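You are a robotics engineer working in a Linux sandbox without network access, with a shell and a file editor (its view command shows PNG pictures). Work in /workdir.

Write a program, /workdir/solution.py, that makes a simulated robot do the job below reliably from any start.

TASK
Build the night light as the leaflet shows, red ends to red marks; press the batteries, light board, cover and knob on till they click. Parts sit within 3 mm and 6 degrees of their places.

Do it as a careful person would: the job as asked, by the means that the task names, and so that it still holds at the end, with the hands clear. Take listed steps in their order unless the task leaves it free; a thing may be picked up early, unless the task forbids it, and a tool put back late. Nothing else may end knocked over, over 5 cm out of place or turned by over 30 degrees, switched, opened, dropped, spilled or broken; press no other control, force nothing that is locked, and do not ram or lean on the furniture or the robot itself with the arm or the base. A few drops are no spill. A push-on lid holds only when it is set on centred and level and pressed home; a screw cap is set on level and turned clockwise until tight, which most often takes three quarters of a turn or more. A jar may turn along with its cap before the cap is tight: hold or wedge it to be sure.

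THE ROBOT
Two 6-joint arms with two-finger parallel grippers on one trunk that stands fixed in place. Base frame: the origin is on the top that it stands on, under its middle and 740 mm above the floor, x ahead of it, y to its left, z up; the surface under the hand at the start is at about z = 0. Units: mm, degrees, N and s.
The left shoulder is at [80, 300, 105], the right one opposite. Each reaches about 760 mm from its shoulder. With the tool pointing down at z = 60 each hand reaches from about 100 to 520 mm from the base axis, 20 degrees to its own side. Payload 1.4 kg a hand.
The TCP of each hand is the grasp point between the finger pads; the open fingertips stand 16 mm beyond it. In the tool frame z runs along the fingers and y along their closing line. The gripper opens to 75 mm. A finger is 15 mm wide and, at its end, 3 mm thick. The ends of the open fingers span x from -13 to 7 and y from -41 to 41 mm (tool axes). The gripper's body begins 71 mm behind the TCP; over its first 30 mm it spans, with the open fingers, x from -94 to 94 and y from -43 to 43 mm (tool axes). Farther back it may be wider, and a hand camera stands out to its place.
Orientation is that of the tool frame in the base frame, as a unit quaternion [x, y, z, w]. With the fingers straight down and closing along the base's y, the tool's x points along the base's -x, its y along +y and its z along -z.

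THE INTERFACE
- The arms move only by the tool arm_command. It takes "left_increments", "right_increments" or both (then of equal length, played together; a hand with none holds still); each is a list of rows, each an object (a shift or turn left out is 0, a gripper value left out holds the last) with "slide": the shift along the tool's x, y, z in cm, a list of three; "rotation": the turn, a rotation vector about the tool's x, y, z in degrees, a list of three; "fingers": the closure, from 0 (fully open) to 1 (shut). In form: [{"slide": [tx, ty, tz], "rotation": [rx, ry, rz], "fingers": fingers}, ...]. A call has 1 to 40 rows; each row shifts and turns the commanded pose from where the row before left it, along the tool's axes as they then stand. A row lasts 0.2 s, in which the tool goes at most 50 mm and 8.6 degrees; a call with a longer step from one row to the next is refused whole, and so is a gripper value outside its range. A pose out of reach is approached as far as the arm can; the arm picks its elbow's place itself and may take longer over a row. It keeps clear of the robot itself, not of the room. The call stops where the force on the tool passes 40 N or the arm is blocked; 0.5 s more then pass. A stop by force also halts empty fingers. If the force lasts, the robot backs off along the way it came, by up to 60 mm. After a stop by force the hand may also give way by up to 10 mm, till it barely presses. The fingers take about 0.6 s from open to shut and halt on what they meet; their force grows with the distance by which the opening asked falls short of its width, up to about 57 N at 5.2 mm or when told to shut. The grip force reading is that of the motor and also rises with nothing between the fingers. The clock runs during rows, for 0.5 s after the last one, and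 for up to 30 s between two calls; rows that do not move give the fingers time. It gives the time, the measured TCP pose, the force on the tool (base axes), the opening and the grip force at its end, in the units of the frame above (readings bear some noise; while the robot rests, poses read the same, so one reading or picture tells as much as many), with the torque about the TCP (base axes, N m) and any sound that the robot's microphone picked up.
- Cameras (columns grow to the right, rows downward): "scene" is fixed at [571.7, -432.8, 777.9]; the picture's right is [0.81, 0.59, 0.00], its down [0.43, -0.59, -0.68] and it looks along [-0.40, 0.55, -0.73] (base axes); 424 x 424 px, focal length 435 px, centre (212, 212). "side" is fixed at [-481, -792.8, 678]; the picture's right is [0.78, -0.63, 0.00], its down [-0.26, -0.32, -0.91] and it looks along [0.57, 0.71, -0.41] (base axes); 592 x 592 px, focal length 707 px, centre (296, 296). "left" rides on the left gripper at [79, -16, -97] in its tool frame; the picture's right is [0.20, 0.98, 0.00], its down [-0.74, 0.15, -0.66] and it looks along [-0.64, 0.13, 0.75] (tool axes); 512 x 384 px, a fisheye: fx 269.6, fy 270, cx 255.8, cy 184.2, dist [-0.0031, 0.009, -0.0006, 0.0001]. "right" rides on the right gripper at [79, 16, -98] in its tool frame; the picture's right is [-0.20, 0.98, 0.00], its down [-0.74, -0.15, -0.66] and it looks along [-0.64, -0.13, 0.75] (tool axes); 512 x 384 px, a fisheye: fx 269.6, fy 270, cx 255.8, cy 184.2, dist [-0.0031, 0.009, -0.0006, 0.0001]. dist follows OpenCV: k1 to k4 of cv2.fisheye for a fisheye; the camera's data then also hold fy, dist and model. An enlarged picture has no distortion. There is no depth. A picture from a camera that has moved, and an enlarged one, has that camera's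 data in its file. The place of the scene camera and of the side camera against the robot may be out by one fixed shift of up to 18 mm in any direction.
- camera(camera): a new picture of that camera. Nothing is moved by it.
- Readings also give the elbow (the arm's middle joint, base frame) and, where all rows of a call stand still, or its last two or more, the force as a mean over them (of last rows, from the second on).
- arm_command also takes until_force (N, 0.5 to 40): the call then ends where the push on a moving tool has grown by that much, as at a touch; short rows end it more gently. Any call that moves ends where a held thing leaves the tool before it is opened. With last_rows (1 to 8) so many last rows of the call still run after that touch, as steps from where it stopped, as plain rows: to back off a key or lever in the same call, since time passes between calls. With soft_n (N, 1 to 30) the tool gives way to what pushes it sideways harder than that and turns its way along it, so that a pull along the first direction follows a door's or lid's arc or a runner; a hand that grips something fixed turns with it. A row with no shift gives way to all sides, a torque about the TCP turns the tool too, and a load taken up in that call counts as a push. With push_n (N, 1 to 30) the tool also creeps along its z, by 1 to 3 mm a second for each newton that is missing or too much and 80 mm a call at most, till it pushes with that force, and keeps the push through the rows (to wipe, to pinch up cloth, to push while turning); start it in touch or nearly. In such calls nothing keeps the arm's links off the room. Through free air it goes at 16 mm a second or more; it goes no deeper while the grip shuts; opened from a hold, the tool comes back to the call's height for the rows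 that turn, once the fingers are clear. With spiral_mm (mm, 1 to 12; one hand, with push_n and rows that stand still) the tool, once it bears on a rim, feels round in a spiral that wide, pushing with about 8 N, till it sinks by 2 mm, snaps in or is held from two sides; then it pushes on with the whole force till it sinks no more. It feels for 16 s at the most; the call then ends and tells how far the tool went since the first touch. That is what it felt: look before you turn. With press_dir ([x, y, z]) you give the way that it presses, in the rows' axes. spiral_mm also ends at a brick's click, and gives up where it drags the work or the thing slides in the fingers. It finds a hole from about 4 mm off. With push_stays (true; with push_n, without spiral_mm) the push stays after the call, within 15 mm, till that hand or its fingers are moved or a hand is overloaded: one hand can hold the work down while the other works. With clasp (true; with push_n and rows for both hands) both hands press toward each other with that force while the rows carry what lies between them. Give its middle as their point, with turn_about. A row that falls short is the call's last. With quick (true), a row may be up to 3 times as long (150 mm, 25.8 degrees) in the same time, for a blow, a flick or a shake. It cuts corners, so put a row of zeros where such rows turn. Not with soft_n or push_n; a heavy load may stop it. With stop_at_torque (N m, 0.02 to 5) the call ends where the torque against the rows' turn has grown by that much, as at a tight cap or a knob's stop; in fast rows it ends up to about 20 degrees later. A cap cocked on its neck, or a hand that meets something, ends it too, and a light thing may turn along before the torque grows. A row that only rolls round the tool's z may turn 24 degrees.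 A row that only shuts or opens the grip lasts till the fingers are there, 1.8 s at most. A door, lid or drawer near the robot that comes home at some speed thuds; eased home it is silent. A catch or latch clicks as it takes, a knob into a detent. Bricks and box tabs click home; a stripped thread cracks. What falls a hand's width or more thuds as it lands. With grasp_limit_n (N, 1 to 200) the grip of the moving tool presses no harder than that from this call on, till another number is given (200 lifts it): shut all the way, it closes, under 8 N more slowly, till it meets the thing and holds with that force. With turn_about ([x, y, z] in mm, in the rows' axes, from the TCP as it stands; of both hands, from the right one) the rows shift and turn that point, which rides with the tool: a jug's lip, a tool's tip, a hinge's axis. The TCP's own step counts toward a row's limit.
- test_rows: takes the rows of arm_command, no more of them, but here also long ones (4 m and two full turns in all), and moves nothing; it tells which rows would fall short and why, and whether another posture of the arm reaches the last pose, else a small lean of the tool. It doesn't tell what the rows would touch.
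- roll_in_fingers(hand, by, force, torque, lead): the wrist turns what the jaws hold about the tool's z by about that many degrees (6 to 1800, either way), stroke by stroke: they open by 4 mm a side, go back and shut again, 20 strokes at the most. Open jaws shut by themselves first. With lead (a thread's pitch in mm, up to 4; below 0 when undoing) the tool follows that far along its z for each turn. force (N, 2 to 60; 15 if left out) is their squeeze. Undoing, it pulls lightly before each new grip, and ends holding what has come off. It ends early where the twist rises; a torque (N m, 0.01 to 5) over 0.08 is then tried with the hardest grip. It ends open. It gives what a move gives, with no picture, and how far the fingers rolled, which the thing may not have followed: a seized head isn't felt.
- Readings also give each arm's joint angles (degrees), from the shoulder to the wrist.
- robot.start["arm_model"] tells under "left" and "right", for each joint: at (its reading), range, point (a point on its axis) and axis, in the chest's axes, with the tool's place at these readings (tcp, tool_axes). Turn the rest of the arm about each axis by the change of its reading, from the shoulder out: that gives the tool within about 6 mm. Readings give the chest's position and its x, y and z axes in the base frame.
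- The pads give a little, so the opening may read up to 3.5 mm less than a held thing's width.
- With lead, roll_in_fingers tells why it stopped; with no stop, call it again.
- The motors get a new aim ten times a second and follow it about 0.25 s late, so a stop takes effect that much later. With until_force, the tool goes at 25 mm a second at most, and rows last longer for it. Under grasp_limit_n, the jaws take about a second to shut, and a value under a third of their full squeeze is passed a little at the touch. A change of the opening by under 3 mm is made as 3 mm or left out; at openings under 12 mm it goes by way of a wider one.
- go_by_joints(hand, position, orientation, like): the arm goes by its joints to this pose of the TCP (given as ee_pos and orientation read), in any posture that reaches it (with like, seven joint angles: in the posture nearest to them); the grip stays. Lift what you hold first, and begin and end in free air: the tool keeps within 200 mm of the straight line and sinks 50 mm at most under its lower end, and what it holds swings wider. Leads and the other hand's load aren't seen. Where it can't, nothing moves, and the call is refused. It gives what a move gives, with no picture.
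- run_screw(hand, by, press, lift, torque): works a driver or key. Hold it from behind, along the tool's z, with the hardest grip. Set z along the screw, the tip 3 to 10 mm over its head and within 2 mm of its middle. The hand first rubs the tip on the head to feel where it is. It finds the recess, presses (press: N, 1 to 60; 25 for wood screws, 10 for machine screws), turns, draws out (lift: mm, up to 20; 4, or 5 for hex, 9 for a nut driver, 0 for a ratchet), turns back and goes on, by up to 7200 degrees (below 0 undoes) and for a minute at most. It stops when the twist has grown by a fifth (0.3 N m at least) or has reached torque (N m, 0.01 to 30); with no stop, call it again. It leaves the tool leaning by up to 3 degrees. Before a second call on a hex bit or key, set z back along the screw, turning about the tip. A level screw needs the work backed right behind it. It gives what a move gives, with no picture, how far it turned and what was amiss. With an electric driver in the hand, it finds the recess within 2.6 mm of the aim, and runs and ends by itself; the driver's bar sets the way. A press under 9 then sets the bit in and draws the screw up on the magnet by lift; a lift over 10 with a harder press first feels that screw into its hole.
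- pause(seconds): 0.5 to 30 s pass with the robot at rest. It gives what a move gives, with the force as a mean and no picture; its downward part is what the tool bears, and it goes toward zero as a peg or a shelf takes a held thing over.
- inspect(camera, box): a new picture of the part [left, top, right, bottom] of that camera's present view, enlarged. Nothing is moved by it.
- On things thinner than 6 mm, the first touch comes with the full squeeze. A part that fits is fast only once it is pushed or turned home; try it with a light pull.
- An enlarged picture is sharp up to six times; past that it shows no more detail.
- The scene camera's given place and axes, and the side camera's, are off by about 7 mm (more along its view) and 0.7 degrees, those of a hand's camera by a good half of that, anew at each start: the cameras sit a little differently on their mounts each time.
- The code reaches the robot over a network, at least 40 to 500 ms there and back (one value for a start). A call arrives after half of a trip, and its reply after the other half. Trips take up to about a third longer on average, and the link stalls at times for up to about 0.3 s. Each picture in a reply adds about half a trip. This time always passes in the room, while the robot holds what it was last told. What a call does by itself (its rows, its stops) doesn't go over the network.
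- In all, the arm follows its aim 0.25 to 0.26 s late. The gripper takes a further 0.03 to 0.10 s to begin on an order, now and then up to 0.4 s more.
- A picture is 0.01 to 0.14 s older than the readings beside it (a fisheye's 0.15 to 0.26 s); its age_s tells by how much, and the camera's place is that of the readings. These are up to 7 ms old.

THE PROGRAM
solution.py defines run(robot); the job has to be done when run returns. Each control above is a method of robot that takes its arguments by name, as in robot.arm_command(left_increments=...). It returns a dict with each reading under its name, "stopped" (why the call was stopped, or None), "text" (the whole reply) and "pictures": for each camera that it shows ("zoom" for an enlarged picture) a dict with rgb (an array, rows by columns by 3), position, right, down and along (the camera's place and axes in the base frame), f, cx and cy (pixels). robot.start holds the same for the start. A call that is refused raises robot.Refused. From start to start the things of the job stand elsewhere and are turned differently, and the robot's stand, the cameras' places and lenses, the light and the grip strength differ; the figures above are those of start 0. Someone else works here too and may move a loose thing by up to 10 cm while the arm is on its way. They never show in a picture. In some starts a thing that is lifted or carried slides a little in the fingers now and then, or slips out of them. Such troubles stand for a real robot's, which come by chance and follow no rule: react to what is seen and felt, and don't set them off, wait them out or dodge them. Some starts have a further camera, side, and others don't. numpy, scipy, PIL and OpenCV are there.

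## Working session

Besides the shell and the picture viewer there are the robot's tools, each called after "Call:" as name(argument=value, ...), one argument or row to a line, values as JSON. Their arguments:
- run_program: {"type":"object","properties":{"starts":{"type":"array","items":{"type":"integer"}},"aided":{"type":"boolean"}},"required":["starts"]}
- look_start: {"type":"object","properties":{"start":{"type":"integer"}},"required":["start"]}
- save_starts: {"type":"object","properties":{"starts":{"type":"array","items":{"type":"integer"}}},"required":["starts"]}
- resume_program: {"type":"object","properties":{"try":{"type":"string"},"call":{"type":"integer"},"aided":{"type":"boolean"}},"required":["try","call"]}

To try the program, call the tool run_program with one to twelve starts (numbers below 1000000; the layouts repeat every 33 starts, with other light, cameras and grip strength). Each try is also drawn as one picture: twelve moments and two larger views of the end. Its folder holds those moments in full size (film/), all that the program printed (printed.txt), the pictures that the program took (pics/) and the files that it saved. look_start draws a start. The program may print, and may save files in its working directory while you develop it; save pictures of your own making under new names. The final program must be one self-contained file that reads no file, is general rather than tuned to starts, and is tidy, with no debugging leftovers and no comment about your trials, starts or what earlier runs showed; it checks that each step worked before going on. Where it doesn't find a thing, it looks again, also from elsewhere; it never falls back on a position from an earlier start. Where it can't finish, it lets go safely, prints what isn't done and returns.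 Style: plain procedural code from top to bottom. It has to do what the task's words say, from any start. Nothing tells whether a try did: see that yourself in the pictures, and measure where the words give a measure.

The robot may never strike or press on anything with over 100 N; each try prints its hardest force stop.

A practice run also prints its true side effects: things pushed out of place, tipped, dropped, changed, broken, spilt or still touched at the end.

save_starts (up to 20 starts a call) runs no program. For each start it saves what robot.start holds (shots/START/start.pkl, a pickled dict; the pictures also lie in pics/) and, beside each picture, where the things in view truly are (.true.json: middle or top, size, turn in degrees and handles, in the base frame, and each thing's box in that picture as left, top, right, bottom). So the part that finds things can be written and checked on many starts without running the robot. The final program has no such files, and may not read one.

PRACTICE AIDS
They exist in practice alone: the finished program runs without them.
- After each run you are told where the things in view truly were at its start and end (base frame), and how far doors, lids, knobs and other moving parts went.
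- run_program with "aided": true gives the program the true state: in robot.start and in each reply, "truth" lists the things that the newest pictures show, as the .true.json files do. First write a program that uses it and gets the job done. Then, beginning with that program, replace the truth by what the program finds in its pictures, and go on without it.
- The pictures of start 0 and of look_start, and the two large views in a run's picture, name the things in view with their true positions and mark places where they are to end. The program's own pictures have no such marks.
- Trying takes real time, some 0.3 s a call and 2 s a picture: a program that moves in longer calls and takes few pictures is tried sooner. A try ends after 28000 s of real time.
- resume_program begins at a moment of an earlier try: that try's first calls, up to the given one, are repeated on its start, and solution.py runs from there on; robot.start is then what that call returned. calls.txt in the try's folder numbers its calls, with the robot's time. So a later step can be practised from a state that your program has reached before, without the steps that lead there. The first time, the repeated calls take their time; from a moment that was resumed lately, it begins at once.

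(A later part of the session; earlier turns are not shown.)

```bash
cd /workdir; rm -f v/*.png; for s in 210 214; do ls runs/072_start$s/pics/*.png | wc -l; ls runs/072_start$s/film; done; cat lib/60_grips.py
```

```text
177
00_0s.png
01_21s.png
02_50s.png
03_93s.png
04_121s.png
05_161s.png
06_213s.png
07_276s.png
08_346s.png
09_483s.png
10_605s.png
11_733s.png
255
00_0s.png
01_31s.png
02_87s.png
03_134s.png
04_244s.png
05_350s.png
06_541s.png
07_743s.png
08_914s.png
09_1069s.png
10_1326s.png
11_1483s.png
# ---------------------------------------------------------------- choosing a grip

def grip_pose(x, y, tip, heading, pitch):
    """The tool in a part's frame: fingertips down to the height tip over (x, y), pitched about their closing line."""
    tool = turn(Z, heading) @ DOWN @ turn(Y, pitch)
    lowest = apply(tool, [(-5, 0, 16), (6, 0, 16), (-17, 0, 2)])[:, 2].min()
    pad = apply(tool, (0, 0, 11))
    return shift(x - pad[0], y - pad[1], tip - lowest) @ tool


def grips_from(side, spots, pitches, steepest=35):
    """Grips on the side of a part that is up in the frame side: the tool's pose in the part's frame, the way out from there,
    the width, a cost, and whether the part can be fitted so."""
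    return [{"tool": side @ grip_pose(x, y, tip, heading, pitch), "out": side[:3, 2], "width": width,
             "cost": cost + 0.4 * abs(pitch) + 0.01 * pitch ** 2, "fits": fits and abs(pitch) <= steepest}
            for x, y, tip, heading, width, cost, fits in spots for pitch in pitches]


def panel_grips(name):
    """A panel is fitted by its top. One that has fallen may be taken by a side or the foot, or, lying flat, by two edges."""
    tips = {"wave": ((0, 32), (30, 32)), "hill": ((35, 55),), "mountain": ((0, 78), (36, 76)),
            "sun": ((0, 105), (20, 96), (28, 96), (50, 66))}[name]
    spots = [(x, 0, tip, 0, 4.0, abs(x) * 0.3, True) for offset, tip in tips for x in sorted({offset, -offset})]
    grips, coarse = grips_from(np.eye(4), spots, np.arange(-75, 76, 5.0), 75), np.arange(-60, 61, 15.0)
    for way in (-1, 1):
        spots = [(-way * z, 0, 40, 0, 4.0, -15, False) for z in (25, panel_top(name, 60) - 12)]
        grips += grips_from(turn(Y, 90 * way), spots, coarse)
    grips += grips_from(turn(Y, 180), [(x, 0, tip, 0, 4.0, 0, False) for x, tip in ((0, -20), (-48, -34), (48, -34))], coarse)
    spans = [(0, 3.5, 90, 60.0), (0, 7, 90, 60.0)]
    for x in {"wave": (0, -45, 45), "hill": (0, -38, 38), "mountain": (), "sun": (-51, 51)}[name]:
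        foot, top = TAB * (abs(x) > 30), panel_top(name, x + np.arange(-5, 6)).max()
        spans.append((x, (foot + top) / 2, 0, top - foot))
    spots = [(x, z, tip, heading + flip, width, 30 + 5 * tip + 0.2 * abs(x), False)
             for x, z, heading, width in spans for flip in (0, 180) for tip in (-1, -2.5)]
    return grips + grips_from(turn(X, 90), spots, (-45, -30, -15, 0, 15, 30, 45))


def grips_of(name):
    """All the grips on a part. A spot is (x, y, height of the fingertips, heading, width, cost, whether it serves to fit)."""
    if name in PANELS:
        return panel_grips(name)
    if name in BATTERIES:
        spots = [(x, 0, -5.3, heading, 14.2, abs(x) * 2, x == 0) for x in (0, -12, 12, -22, 22) for heading in (0, 180)]
        spots += [(0, 0, -5.3, heading, 50.0, 30, False) for heading in (90, -90)]
    elif name == "board":
        spots = [(x, 0, 6.5, heading, 36.0, abs(x), abs(x) < 15) for x in (0, -10, 10, -30, 30) for heading in (0, 180)]
    elif name == "cover":
        spots = [(x, 19, 33.5, heading, 49.4, abs(x), abs(x) < 15) for x in (0, -12, 12, -25, 25) for heading in (0, 180)]
    else:
        spots = [(0, 0, 4.0, 0, 21.8, 0, True)]
    return grips_from(np.eye(4), spots, np.arange(-90 if name == "knob" else -60, 36, 5.0))


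def stances_of(name, purpose):
    """How the hand may be turned about a part to "take", "fit" or "lay" it: the turns, what they add to its height, their costs.

    A turn either leaves the part as it looks, or leans it by what it will put up with."""
    spins = np.arange(0, 360, 15) if name == "knob" else (0, 180) if name in PANELS else (0,)
    if name in PANELS:
        leans, lift, cost = (0, -2.5, 2.5), 0.0, 8.0
    elif name in BATTERIES:
        leans, lift, cost = (0, -10, 10, -20, 20) + (-30, 30) * (purpose != "fit"), 0.17 * (purpose == "take"), 1.0
    else:
        leans, lift, cost = (0, 20, 32, 44) if (name, purpose) == ("knob", "lay") else (0,), 0.17, 0.5
    spins, leans = (v.ravel() for v in np.meshgrid(spins, leans))
    lifts = lift * np.abs(leans)
    shallow = (lifts > 4) & (purpose == "take")
    return turn(Z, spins) @ turn(Y if name == "knob" else X, leans), lifts, cost * np.abs(leans) + 170 * shallow


GRIPS = {name: grips_of(name) for name in PLACES}
TOUCHES = grips_from(np.eye(4), [(0, 0, 0, heading, 0.0, 10 * (heading % 180 > 0), True) for heading in range(0, 360, 30)],
                     np.arange(-70, 31, 10.0))

# How far the hand goes straight in to a part and out with it, and by how much wider than the part the fingers are then open.
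RISE = {**{name: 38 for name in BATTERIES}, "board": 30, "cover": 55, "knob": 28, **{name: 20 for name in PANELS}}
PLAY = {"take": 12, "fit": 7, "lay": 8}

# The scores of a grip that cannot be made, and of one that has to be changed before the part can be fitted.
UNFIT = -2000.0
REGRIP = {name: -250.0 if name in PANELS else -70.0 for name in PLACES}


def rate_grips(job, hand, name, where, grips, purpose):
    """How well the hand gets to each grip on the part at the pose where, out of it, and straight up from there.

    Gives for each grip a score (UNFIT where it does not, very low where the fingertips brush something on their way in,
    lower where it was tried before), and the turn, the lift and the way out of its best stance."""
    turns, lifts, costs = stances_of(name, purpose)
    tools = shift(z=lifts) @ where @ turns @ np.array([grip["tool"] for grip in grips])[:, None]
    ups = outs = np.broadcast_to(UP, tools.shape[:2] + (3,))
    if name in PANELS and purpose == "take":
        outs = np.einsum("sij,gj->gsi", (where @ turns)[:, :3, :3], [grip["out"] for grip in grips])
    ways = RISE[name] * np.array([0 * ups, 0.5 * outs, outs, ups])
    q = true_joints(arm_errors(job, hand), shift(*np.moveaxis(ways, -1, 0)) @ tools, hand)
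    reach = joint_room(q).min(0)
    score = np.full(reach.shape, UNFIT)
    room = surroundings(job, hand, name, parked=True)
    widths = np.array([grip["width"] for grip in grips])[:, None]
    for width in np.unique(widths):
        fit = (widths == width) & (reach > 1.5)
        if fit.any():
            balls = hand_balls(hand, min(75, width + PLAY[purpose]))
            free, wide = (clearance(job, hand, q[:, fit], some, room).min(0) for some in (balls, balls[30:]))
            merit = 3 * np.minimum(wide, 12) + 4 * np.minimum(reach[fit], 8) + 5 * np.minimum(free, 1)
            brushes = (free > -4) & (wide > -0.5) & (purpose == "take")
            score[fit] = np.where(free > -0.5, merit, np.where(brushes, merit - 300 + 30 * free, UNFIT))
    for tried in job["arms"][hand]["tried"]:
        unlike = length(gap(tried, tools) / np.repeat((40, 25), 3))
        score -= 50 * np.exp(-unlike ** 2)
    best = (score - costs).argmax(1)
    return (score - costs).max(1), turns[best], lifts[best], outs[np.arange(len(grips)), best]


def rate_held(job, hand, where, purpose):
    """How well the hand brings the part that it holds to the pose where, and how the part is then turned."""
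    arm = job["arms"][hand]
    grip = {"tool": inv(arm["grip"]), "width": arm["width"]}
    scores, turns, lifts, _ = rate_grips(job, hand, arm["holds"], where, [grip], purpose)
    return scores[0], shift(z=lifts[0]) @ turns[0]


def best_pick(job, name, where, fit_scores, grips=None):
    """The best way to take a part from the pose where. fit_scores rates, for each hand that may, every grip at the part's place."""
    grips, picks = grips or GRIPS[name], []
    for hand, later in fit_scores.items():
        scores, turns, lifts, outs = rate_grips(job, hand, name, where, grips, "take")
        scores += np.maximum(later, REGRIP[name]) - [grip["cost"] for grip in grips]
        k = scores.argmax()
        picks.append({"hand": hand, "grip": grips[k], "turn": turns[k], "lift": lifts[k], "out": outs[k],
                      "score": scores[k], "direct": later[k] > REGRIP[name]})
    return max(picks, key=lambda pick: pick["score"])


def rate_place(job, name):
    """For each hand, how well each grip serves to fit the part."""
    fits = [grip["fits"] for grip in GRIPS[name]]
    return {hand: np.where(fits, rate_grips(job, hand, name, place_of(job, name), GRIPS[name], "fit")[0], UNFIT) for hand in SIDE}


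def choose_halt(job, hand):
    """A free spot on the table where the hand can lay the part that it holds, to take it anew: its pose there, and the turn."""
    name = job["arms"][hand]["holds"]
    random, fit_scores, room = job["random"], rate_place(job, name), surroundings(job, hand)
    spots = GROUND + random.uniform(-20, 20, GROUND.shape) * (1, 1, 0)
    free = np.minimum(outside(room, spots + (0, 0, 5)), length(spots[:, :2]) - 60) - length(BULK[name]["points"][:, :2]).max()
    fitter = max(SIDE, key=lambda h: fit_scores[h].max())
    weights = ramp(free, 0, 50) * (beyond_ground(room, spots) < 20) * (spots[:, 0] > 60)
    weights = weights * np.prod([ramp(FROM_FOOT[h], 120, 220) * ramp(FROM_FOOT[h], 540, 380) for h in (hand, fitter)], 0)
    best = UNFIT / 2, None, None
    for n, spot in enumerate(spots[random.choice(len(spots), 150, p=(weights + 1e-9) / (weights + 1e-9).sum())]):
        T = shift(*spot[:2], height_of(job, name)) @ turn(Z, random.uniform(-180, 180))
        score, like = rate_held(job, hand, T, "lay")
        if score > 0 and weights.max() > 0:
            score += best_pick(job, name, T, fit_scores)["score"] - 0.03 * length(spot - tool_pose(job, hand)[:3, 3])
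            best = max(best, (score, T, like), key=lambda halt: halt[0])
        if best[0] > 200 - 2 * n:
            break
    return best[1:]


def choose_meeting(job, giver):
    """Joint angles at which a hand can hold out its panel in mid-air, and how the other hand then takes it."""
    arm, random, taker = job["arms"][giver], job["random"], OTHER[giver]
    name, count = arm["holds"], 4000
    fit_scores = {taker: rate_place(job, name)[taker]}
    poses = shift(*random.uniform((150, -120, 160), (450, 120, 360), (count, 3)).T)
    poses[:, :3, :3] = Rotation.from_quat(random.normal(0, 1, (count, 4))).as_matrix()
    q = true_joints(arm_errors(job, giver), poses @ inv(arm["grip"]), giver)
    poses, q = poses[joint_room(q) > 8], q[joint_room(q) > 8]
    clear = clearance(job, giver, q, arm_balls(job, giver), surroundings(job, giver, parked=True)) > 40
    best = None, {"score": UNFIT / 2}
    for T, joints in zip(poses[clear][:40], q[clear]):
        meeting = {**job, "anchors": {**job["anchors"], name: T}, "arms": {**job["arms"], giver: {**arm, "q": joints}}}
        best = max(best, (joints, best_pick(meeting, name, T, fit_scores)), key=lambda plan: plan[1]["score"])
    return best
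```

View /workdir/runs/072_start210/film.png

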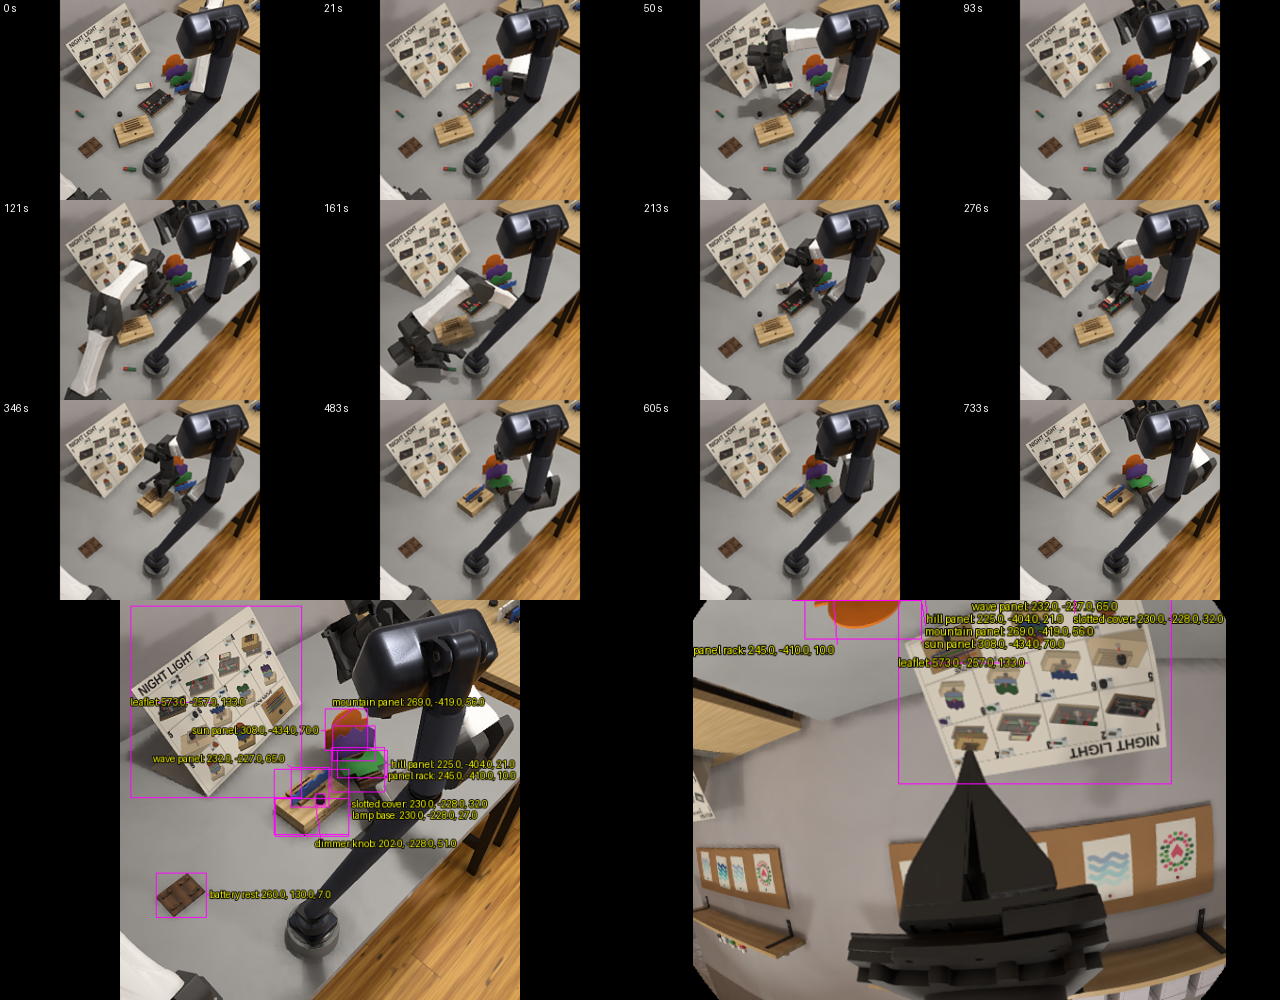

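View /workdir/runs/072_start214/film.png

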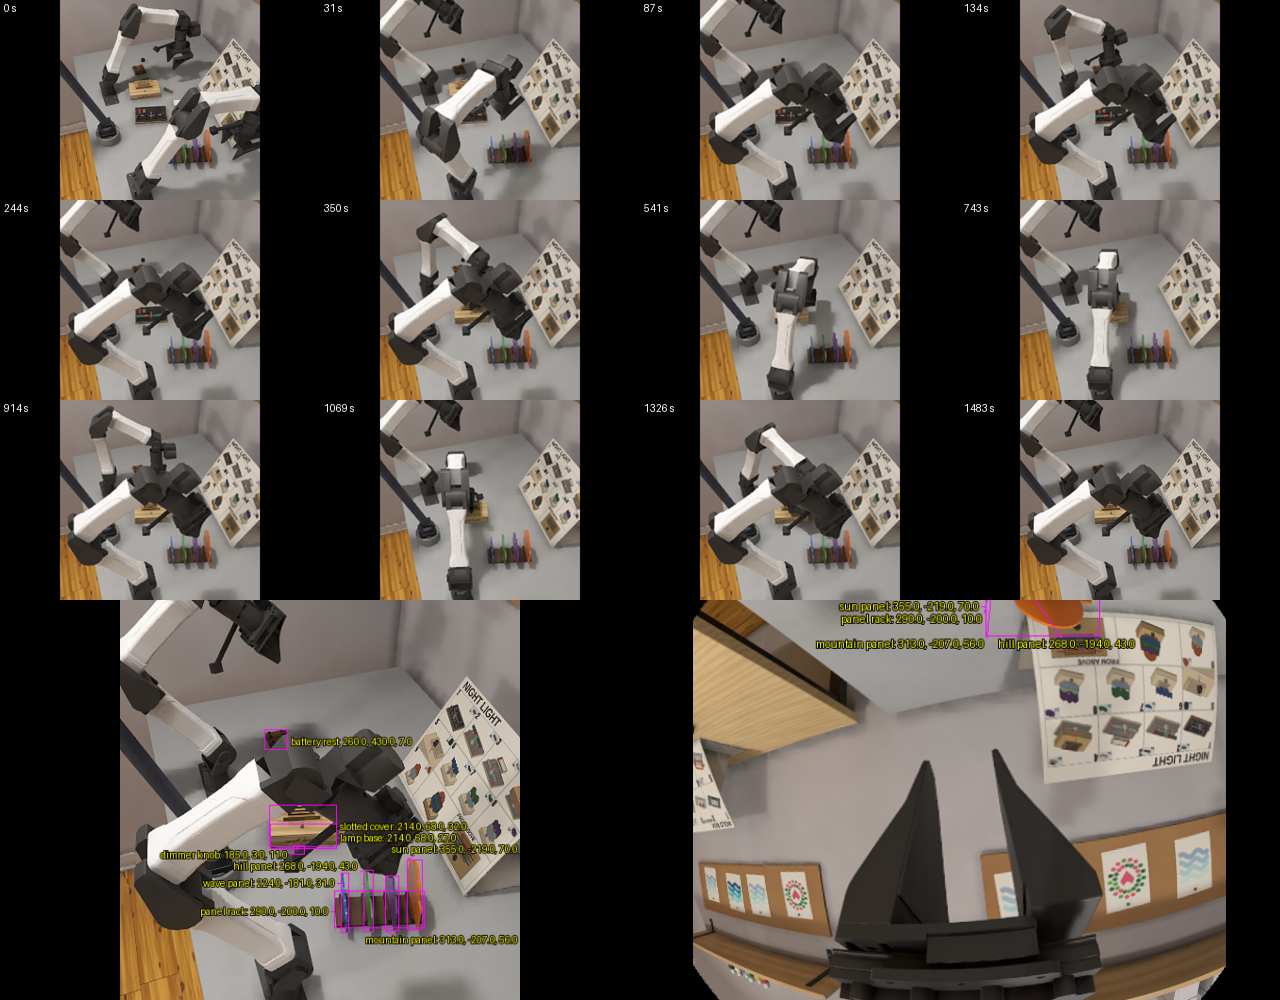

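```bash
cd /workdir && rm -f v/*.png; P=runs/072_start214/pics; python3 mont.py v/a.png 10 190 $(ls $P/*.png | sort -t/ -k4 -n | tail -170 | head -90); P=runs/072_start210/pics; python3 mont.py v/b.png 4 330 $(ls $P/*.png | tail -8); grep -n "def spot_fallen" -B45 -A50 lib/58_search.py | sed -n 1,130p; grep -n "def height_of" -A10 lib/*.py;  grep -n "def lying_doubt" -A12 lib/*.py
```

```text
84-        return spread(mm, (0.2 if name in BATTERIES else degrees, degrees, 0.1 if name == "knob" else degrees))
85-    if name in BATTERIES:
86-        return spread((mm, mm, 1.2), (0.2, 3, degrees))
87-    return spread((mm, mm, 0.3), (0.25, 0.25, 0.1 if name == "knob" else degrees))
88-
89-
90-def make_out(job, hand, name, guesses, fallen=False):
91-    """Take a closer look at what may be a thing at one of these poses. Tells whether it is; then it is known from now on."""
92-    model, back = whole(job, name), inv(camera_pose(job, hand))
93-    pic = zoom(job, hand, apply(back @ guesses[0], model["points"]), 14)
94-    others, fits = in_sight(job, hand, pic, [name]), []
95-    corners = apply(back @ guesses[0], BULK[name]["points"])
96-    hidden = colours_along(others, corners / length(corners)[:, None])[0] < length(corners) - 30
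97-    if np.mean(inside(pic, project(pic, corners)) & ~hidden) < (0.5 if name in PANELS else 0.8):
98-        return False
99-    for guess in guesses:
100-        expect(job, name, guess, lying_doubt(name, 8, 6, fallen))
101-        T, slopes = predict(job, hand, name, job["state"])
102-        fit = fit_near(pic, model, T, slopes @ job["doubt"] @ slopes.T, others)
103-        fits.append({**fit, "match": match_colours(pic, model, fit["pose"], others, 2)[0], "guess": guess})
104-    fit = allow_for_leans(job, name, pic, max(fits, key=lambda fit: fit["share"] * fit["match"]), others)
105-    expect(job, name, fit["guess"], lying_doubt(name, 60, 30, fallen))
106-    found = sighted(fit) and (fit["share"] > 0.7 or name == "rack") and fit["match"] > 0.2 and believe(job, hand, name, fit)
107-    TRACE(job, "found %.2f %s" % (fit["match"], found), model, pic, back @ fit["guess"], fit, others, name)
108-    if found:
109-        job["known ground"] = np.vstack([job["known ground"], thing_pose(job, name)[:2, 3]])
110-    else:
111-        forget(job, name)
112-    return found
113-
114-
115-def skin_of(name):
116-    """Points spread evenly over a part's surface, the ways that they face, and their colours."""
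117-    model, found = MODELS[name], []
118-    low, high = model["points"].min(0), model["points"].max(0)
119-    counts = np.maximum((high - low) / np.sqrt((high - low) @ np.roll(high - low, 1) / 200), 1).round().astype(int)
120-    for way in np.vstack([np.eye(3), -np.eye(3)]):
121-        eye = (low + high) / 2 + 2000 * way
122-        lines = box(*(np.linspace(a, b, 2 * n + 1)[1::2] for a, b, n in zip(low, high, np.where(way, 1, counts)))) - eye
123-        lines /= length(lines)[:, None]
124-        distance, solid = cast_rays(model, shift(*-eye), lines)
125-        found += [(eye + d * line, way, model["colour"][k]) for d, line, k in zip(distance, lines, solid) if k >= 0]
126-    return map(np.array, zip(*found))
127-
128-
129:def spot_fallen(job, hand, pic, name):
130-    """Poses, however tilted and on top of whatever, at which a part explains what the known things do not; best first."""
131-    camera, random, corners = camera_pose(job, hand), job["random"], BULK[name]["points"]
132-    mask_known(job, hand, pic, [other for other in MODELS if other != "leaflet"])
133-    grid = np.stack(np.meshgrid(*(np.arange(0, n, 2) for n in pic["size"])), -1)
134-    scene = in_sight(job, hand, pic, [name])
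135-    depth, _, known = (v.reshape(grid.shape[:2]) for v in colours_along(scene, rays(pic, grid).reshape(-1, 3)))
136-    depth = np.minimum(depth, 2000).astype(np.float32)
137-    explained = np.max([colour_map(pic, c, 1)[::2, ::2] * cv2.dilate(np.float32(known == c), np.ones((5, 5)))
138-                        for c in np.unique(known)], 0)
139-    room, (points, ways, colours) = surroundings(job, hand), skin_of(name)
140-    room["planes"][room["planes"][:, Z] < -0.9, 3] -= 1000
141-    kinds, kind = np.unique(np.where(colours == NAMES.index("white"), NAMES.index("metal"), colours), return_inverse=True)
142-    evidence = np.array([(colour_map(pic, c, 1)[::2, ::2] - explained) * pic["open"][::2, ::2] for c in kinds])
143-
144-    def scores(poses):
145-        P = apply(inv(camera) @ poses, points)
146-        uv, far, ends = project(pic, P), length(P), apply(poses, corners)
147-        afloat = np.minimum(ends[..., 2], outside(room, ends)).min(1)
148-        at_rest = ramp(afloat, -22, -2) * ramp(afloat, 80, 3) * np.abs(poses[:, 2, :3]).max(1)
149-        facing = np.maximum(-np.sum(P * (ways @ np.swapaxes(poses[:, :3, :3], 1, 2) @ camera[:3, :3]), -1), 0) / far
150-        shown = inside(pic, uv, 2) & (sample(depth, uv / 2) > far - 6)
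151-        agreement = sample(np.vstack(evidence), uv / 2 + np.outer(kind, (0, len(grid))))
152-        return np.mean(shown * agreement * facing * (300 / far) ** 2, 1) * at_rest
153-
154-    weights, count = np.maximum([cv2.blur(layer, (3, 3)) for layer in evidence], 0).astype(float) ** 3, 4000
155-    if weights.sum() < 4:
156-        return []
157-    layers, rows, columns = np.unravel_index(random.choice(weights.size, count, p=weights.ravel() / weights.sum()), weights.shape)
158-    held = points[np.argmax((kind == layers[:, None]) + random.random((count, len(points))), 1)]
159-    poses = random_turns(random, random.uniform(0, 1, count) * random.choice((0, 40, 100), count))
160-    poses = poses @ turn(X, 90 * (name in PANELS)) @ shift(*-held.T)
161-    heights = random.choice((0, 0, 6, 19, 42), count) - apply(poses, corners)[..., 2].min(1)
162-    lines = rays(pic, grid[rows, columns]) @ camera[:3, :3].T
163-    poses = shift(*(camera[:3, 3] + lines * ((heights - camera[2, 3]) / np.minimum(lines[:, 2], -0.05))[:, None]).T) @ poses
164-    first, middle, found = scores(poses), shift(*points.mean(0)), []
165-    for _ in range(6):
166-        best = poses[np.argsort(-first)[:4]]
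167-        first[length(gap(best[0] @ middle, poses @ middle)) < 45] = -1
168-        for n in range(12):
169-            steps = nudge(random.normal(0, 1, (150, 6)) * np.repeat((7, 9), 3) * 0.8 ** n)
170-            best = np.vstack([best[:1], best[random.integers(len(best), size=150)] @ middle @ steps @ inv(middle)])
171-            best = best[np.argsort(-scores(best))[:8]]
172-        found.append((scores(best)[0], best[0]))
173-    SAY(job, '  fallen', name, [(round(float(s), 3), T[:3, 3].round()) for s, T in found])
174-    return [T for score, T in sorted(found, key=lambda match: -match[0]) if score > 0.01]
175-
176-
177-def see_fallen(job, hand, pic, name):
178-    """Find a fallen part in a hand's picture, and make sure of its pose from elsewhere.
179-
lib/58_search.py:76:def height_of(job, name):
lib/58_search.py-77-    """How high the origin of a loose thing's frame is over the table."""
lib/58_search.py-78-    return 7.4 if name in BATTERIES else PLACES[name][1][2, 3] if name == "cover" and "base" in job["fitted"] else 0.0
lib/58_search.py-79-
lib/58_search.py-80-
lib/58_search.py-81-def lying_doubt(name, mm, degrees, fallen=False):
lib/58_search.py-82-    """Covariance of a thing that has fallen anyhow, or else lies on the table; even there a battery's end may be propped up."""
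lib/58_search.py-83-    if fallen:
lib/58_search.py-84-        return spread(mm, (0.2 if name in BATTERIES else degrees, degrees, 0.1 if name == "knob" else degrees))
lib/58_search.py-85-    if name in BATTERIES:
lib/58_search.py-86-        return spread((mm, mm, 1.2), (0.2, 3, degrees))
lib/58_search.py:81:def lying_doubt(name, mm, degrees, fallen=False):
lib/58_search.py-82-    """Covariance of a thing that has fallen anyhow, or else lies on the table; even there a battery's end may be propped up."""
lib/58_search.py-83-    if fallen:
lib/58_search.py-84-        return spread(mm, (0.2 if name in BATTERIES else degrees, degrees, 0.1 if name == "knob" else degrees))
lib/58_search.py-85-    if name in BATTERIES:
lib/58_search.py-86-        return spread((mm, mm, 1.2), (0.2, 3, degrees))
lib/58_search.py-87-    return spread((mm, mm, 0.3), (0.25, 0.25, 0.1 if name == "knob" else degrees))
lib/58_search.py-88-
lib/58_search.py-89-
lib/58_search.py-90-def make_out(job, hand, name, guesses, fallen=False):
lib/58_search.py-91-    """Take a closer look at what may be a thing at one of these poses. Tells whether it is; then it is known from now on."""
lib/58_search.py-92-    model, back = whole(job, name), inv(camera_pose(job, hand))
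lib/58_search.py-93-    pic = zoom(job, hand, apply(back @ guesses[0], model["points"]), 14)
```

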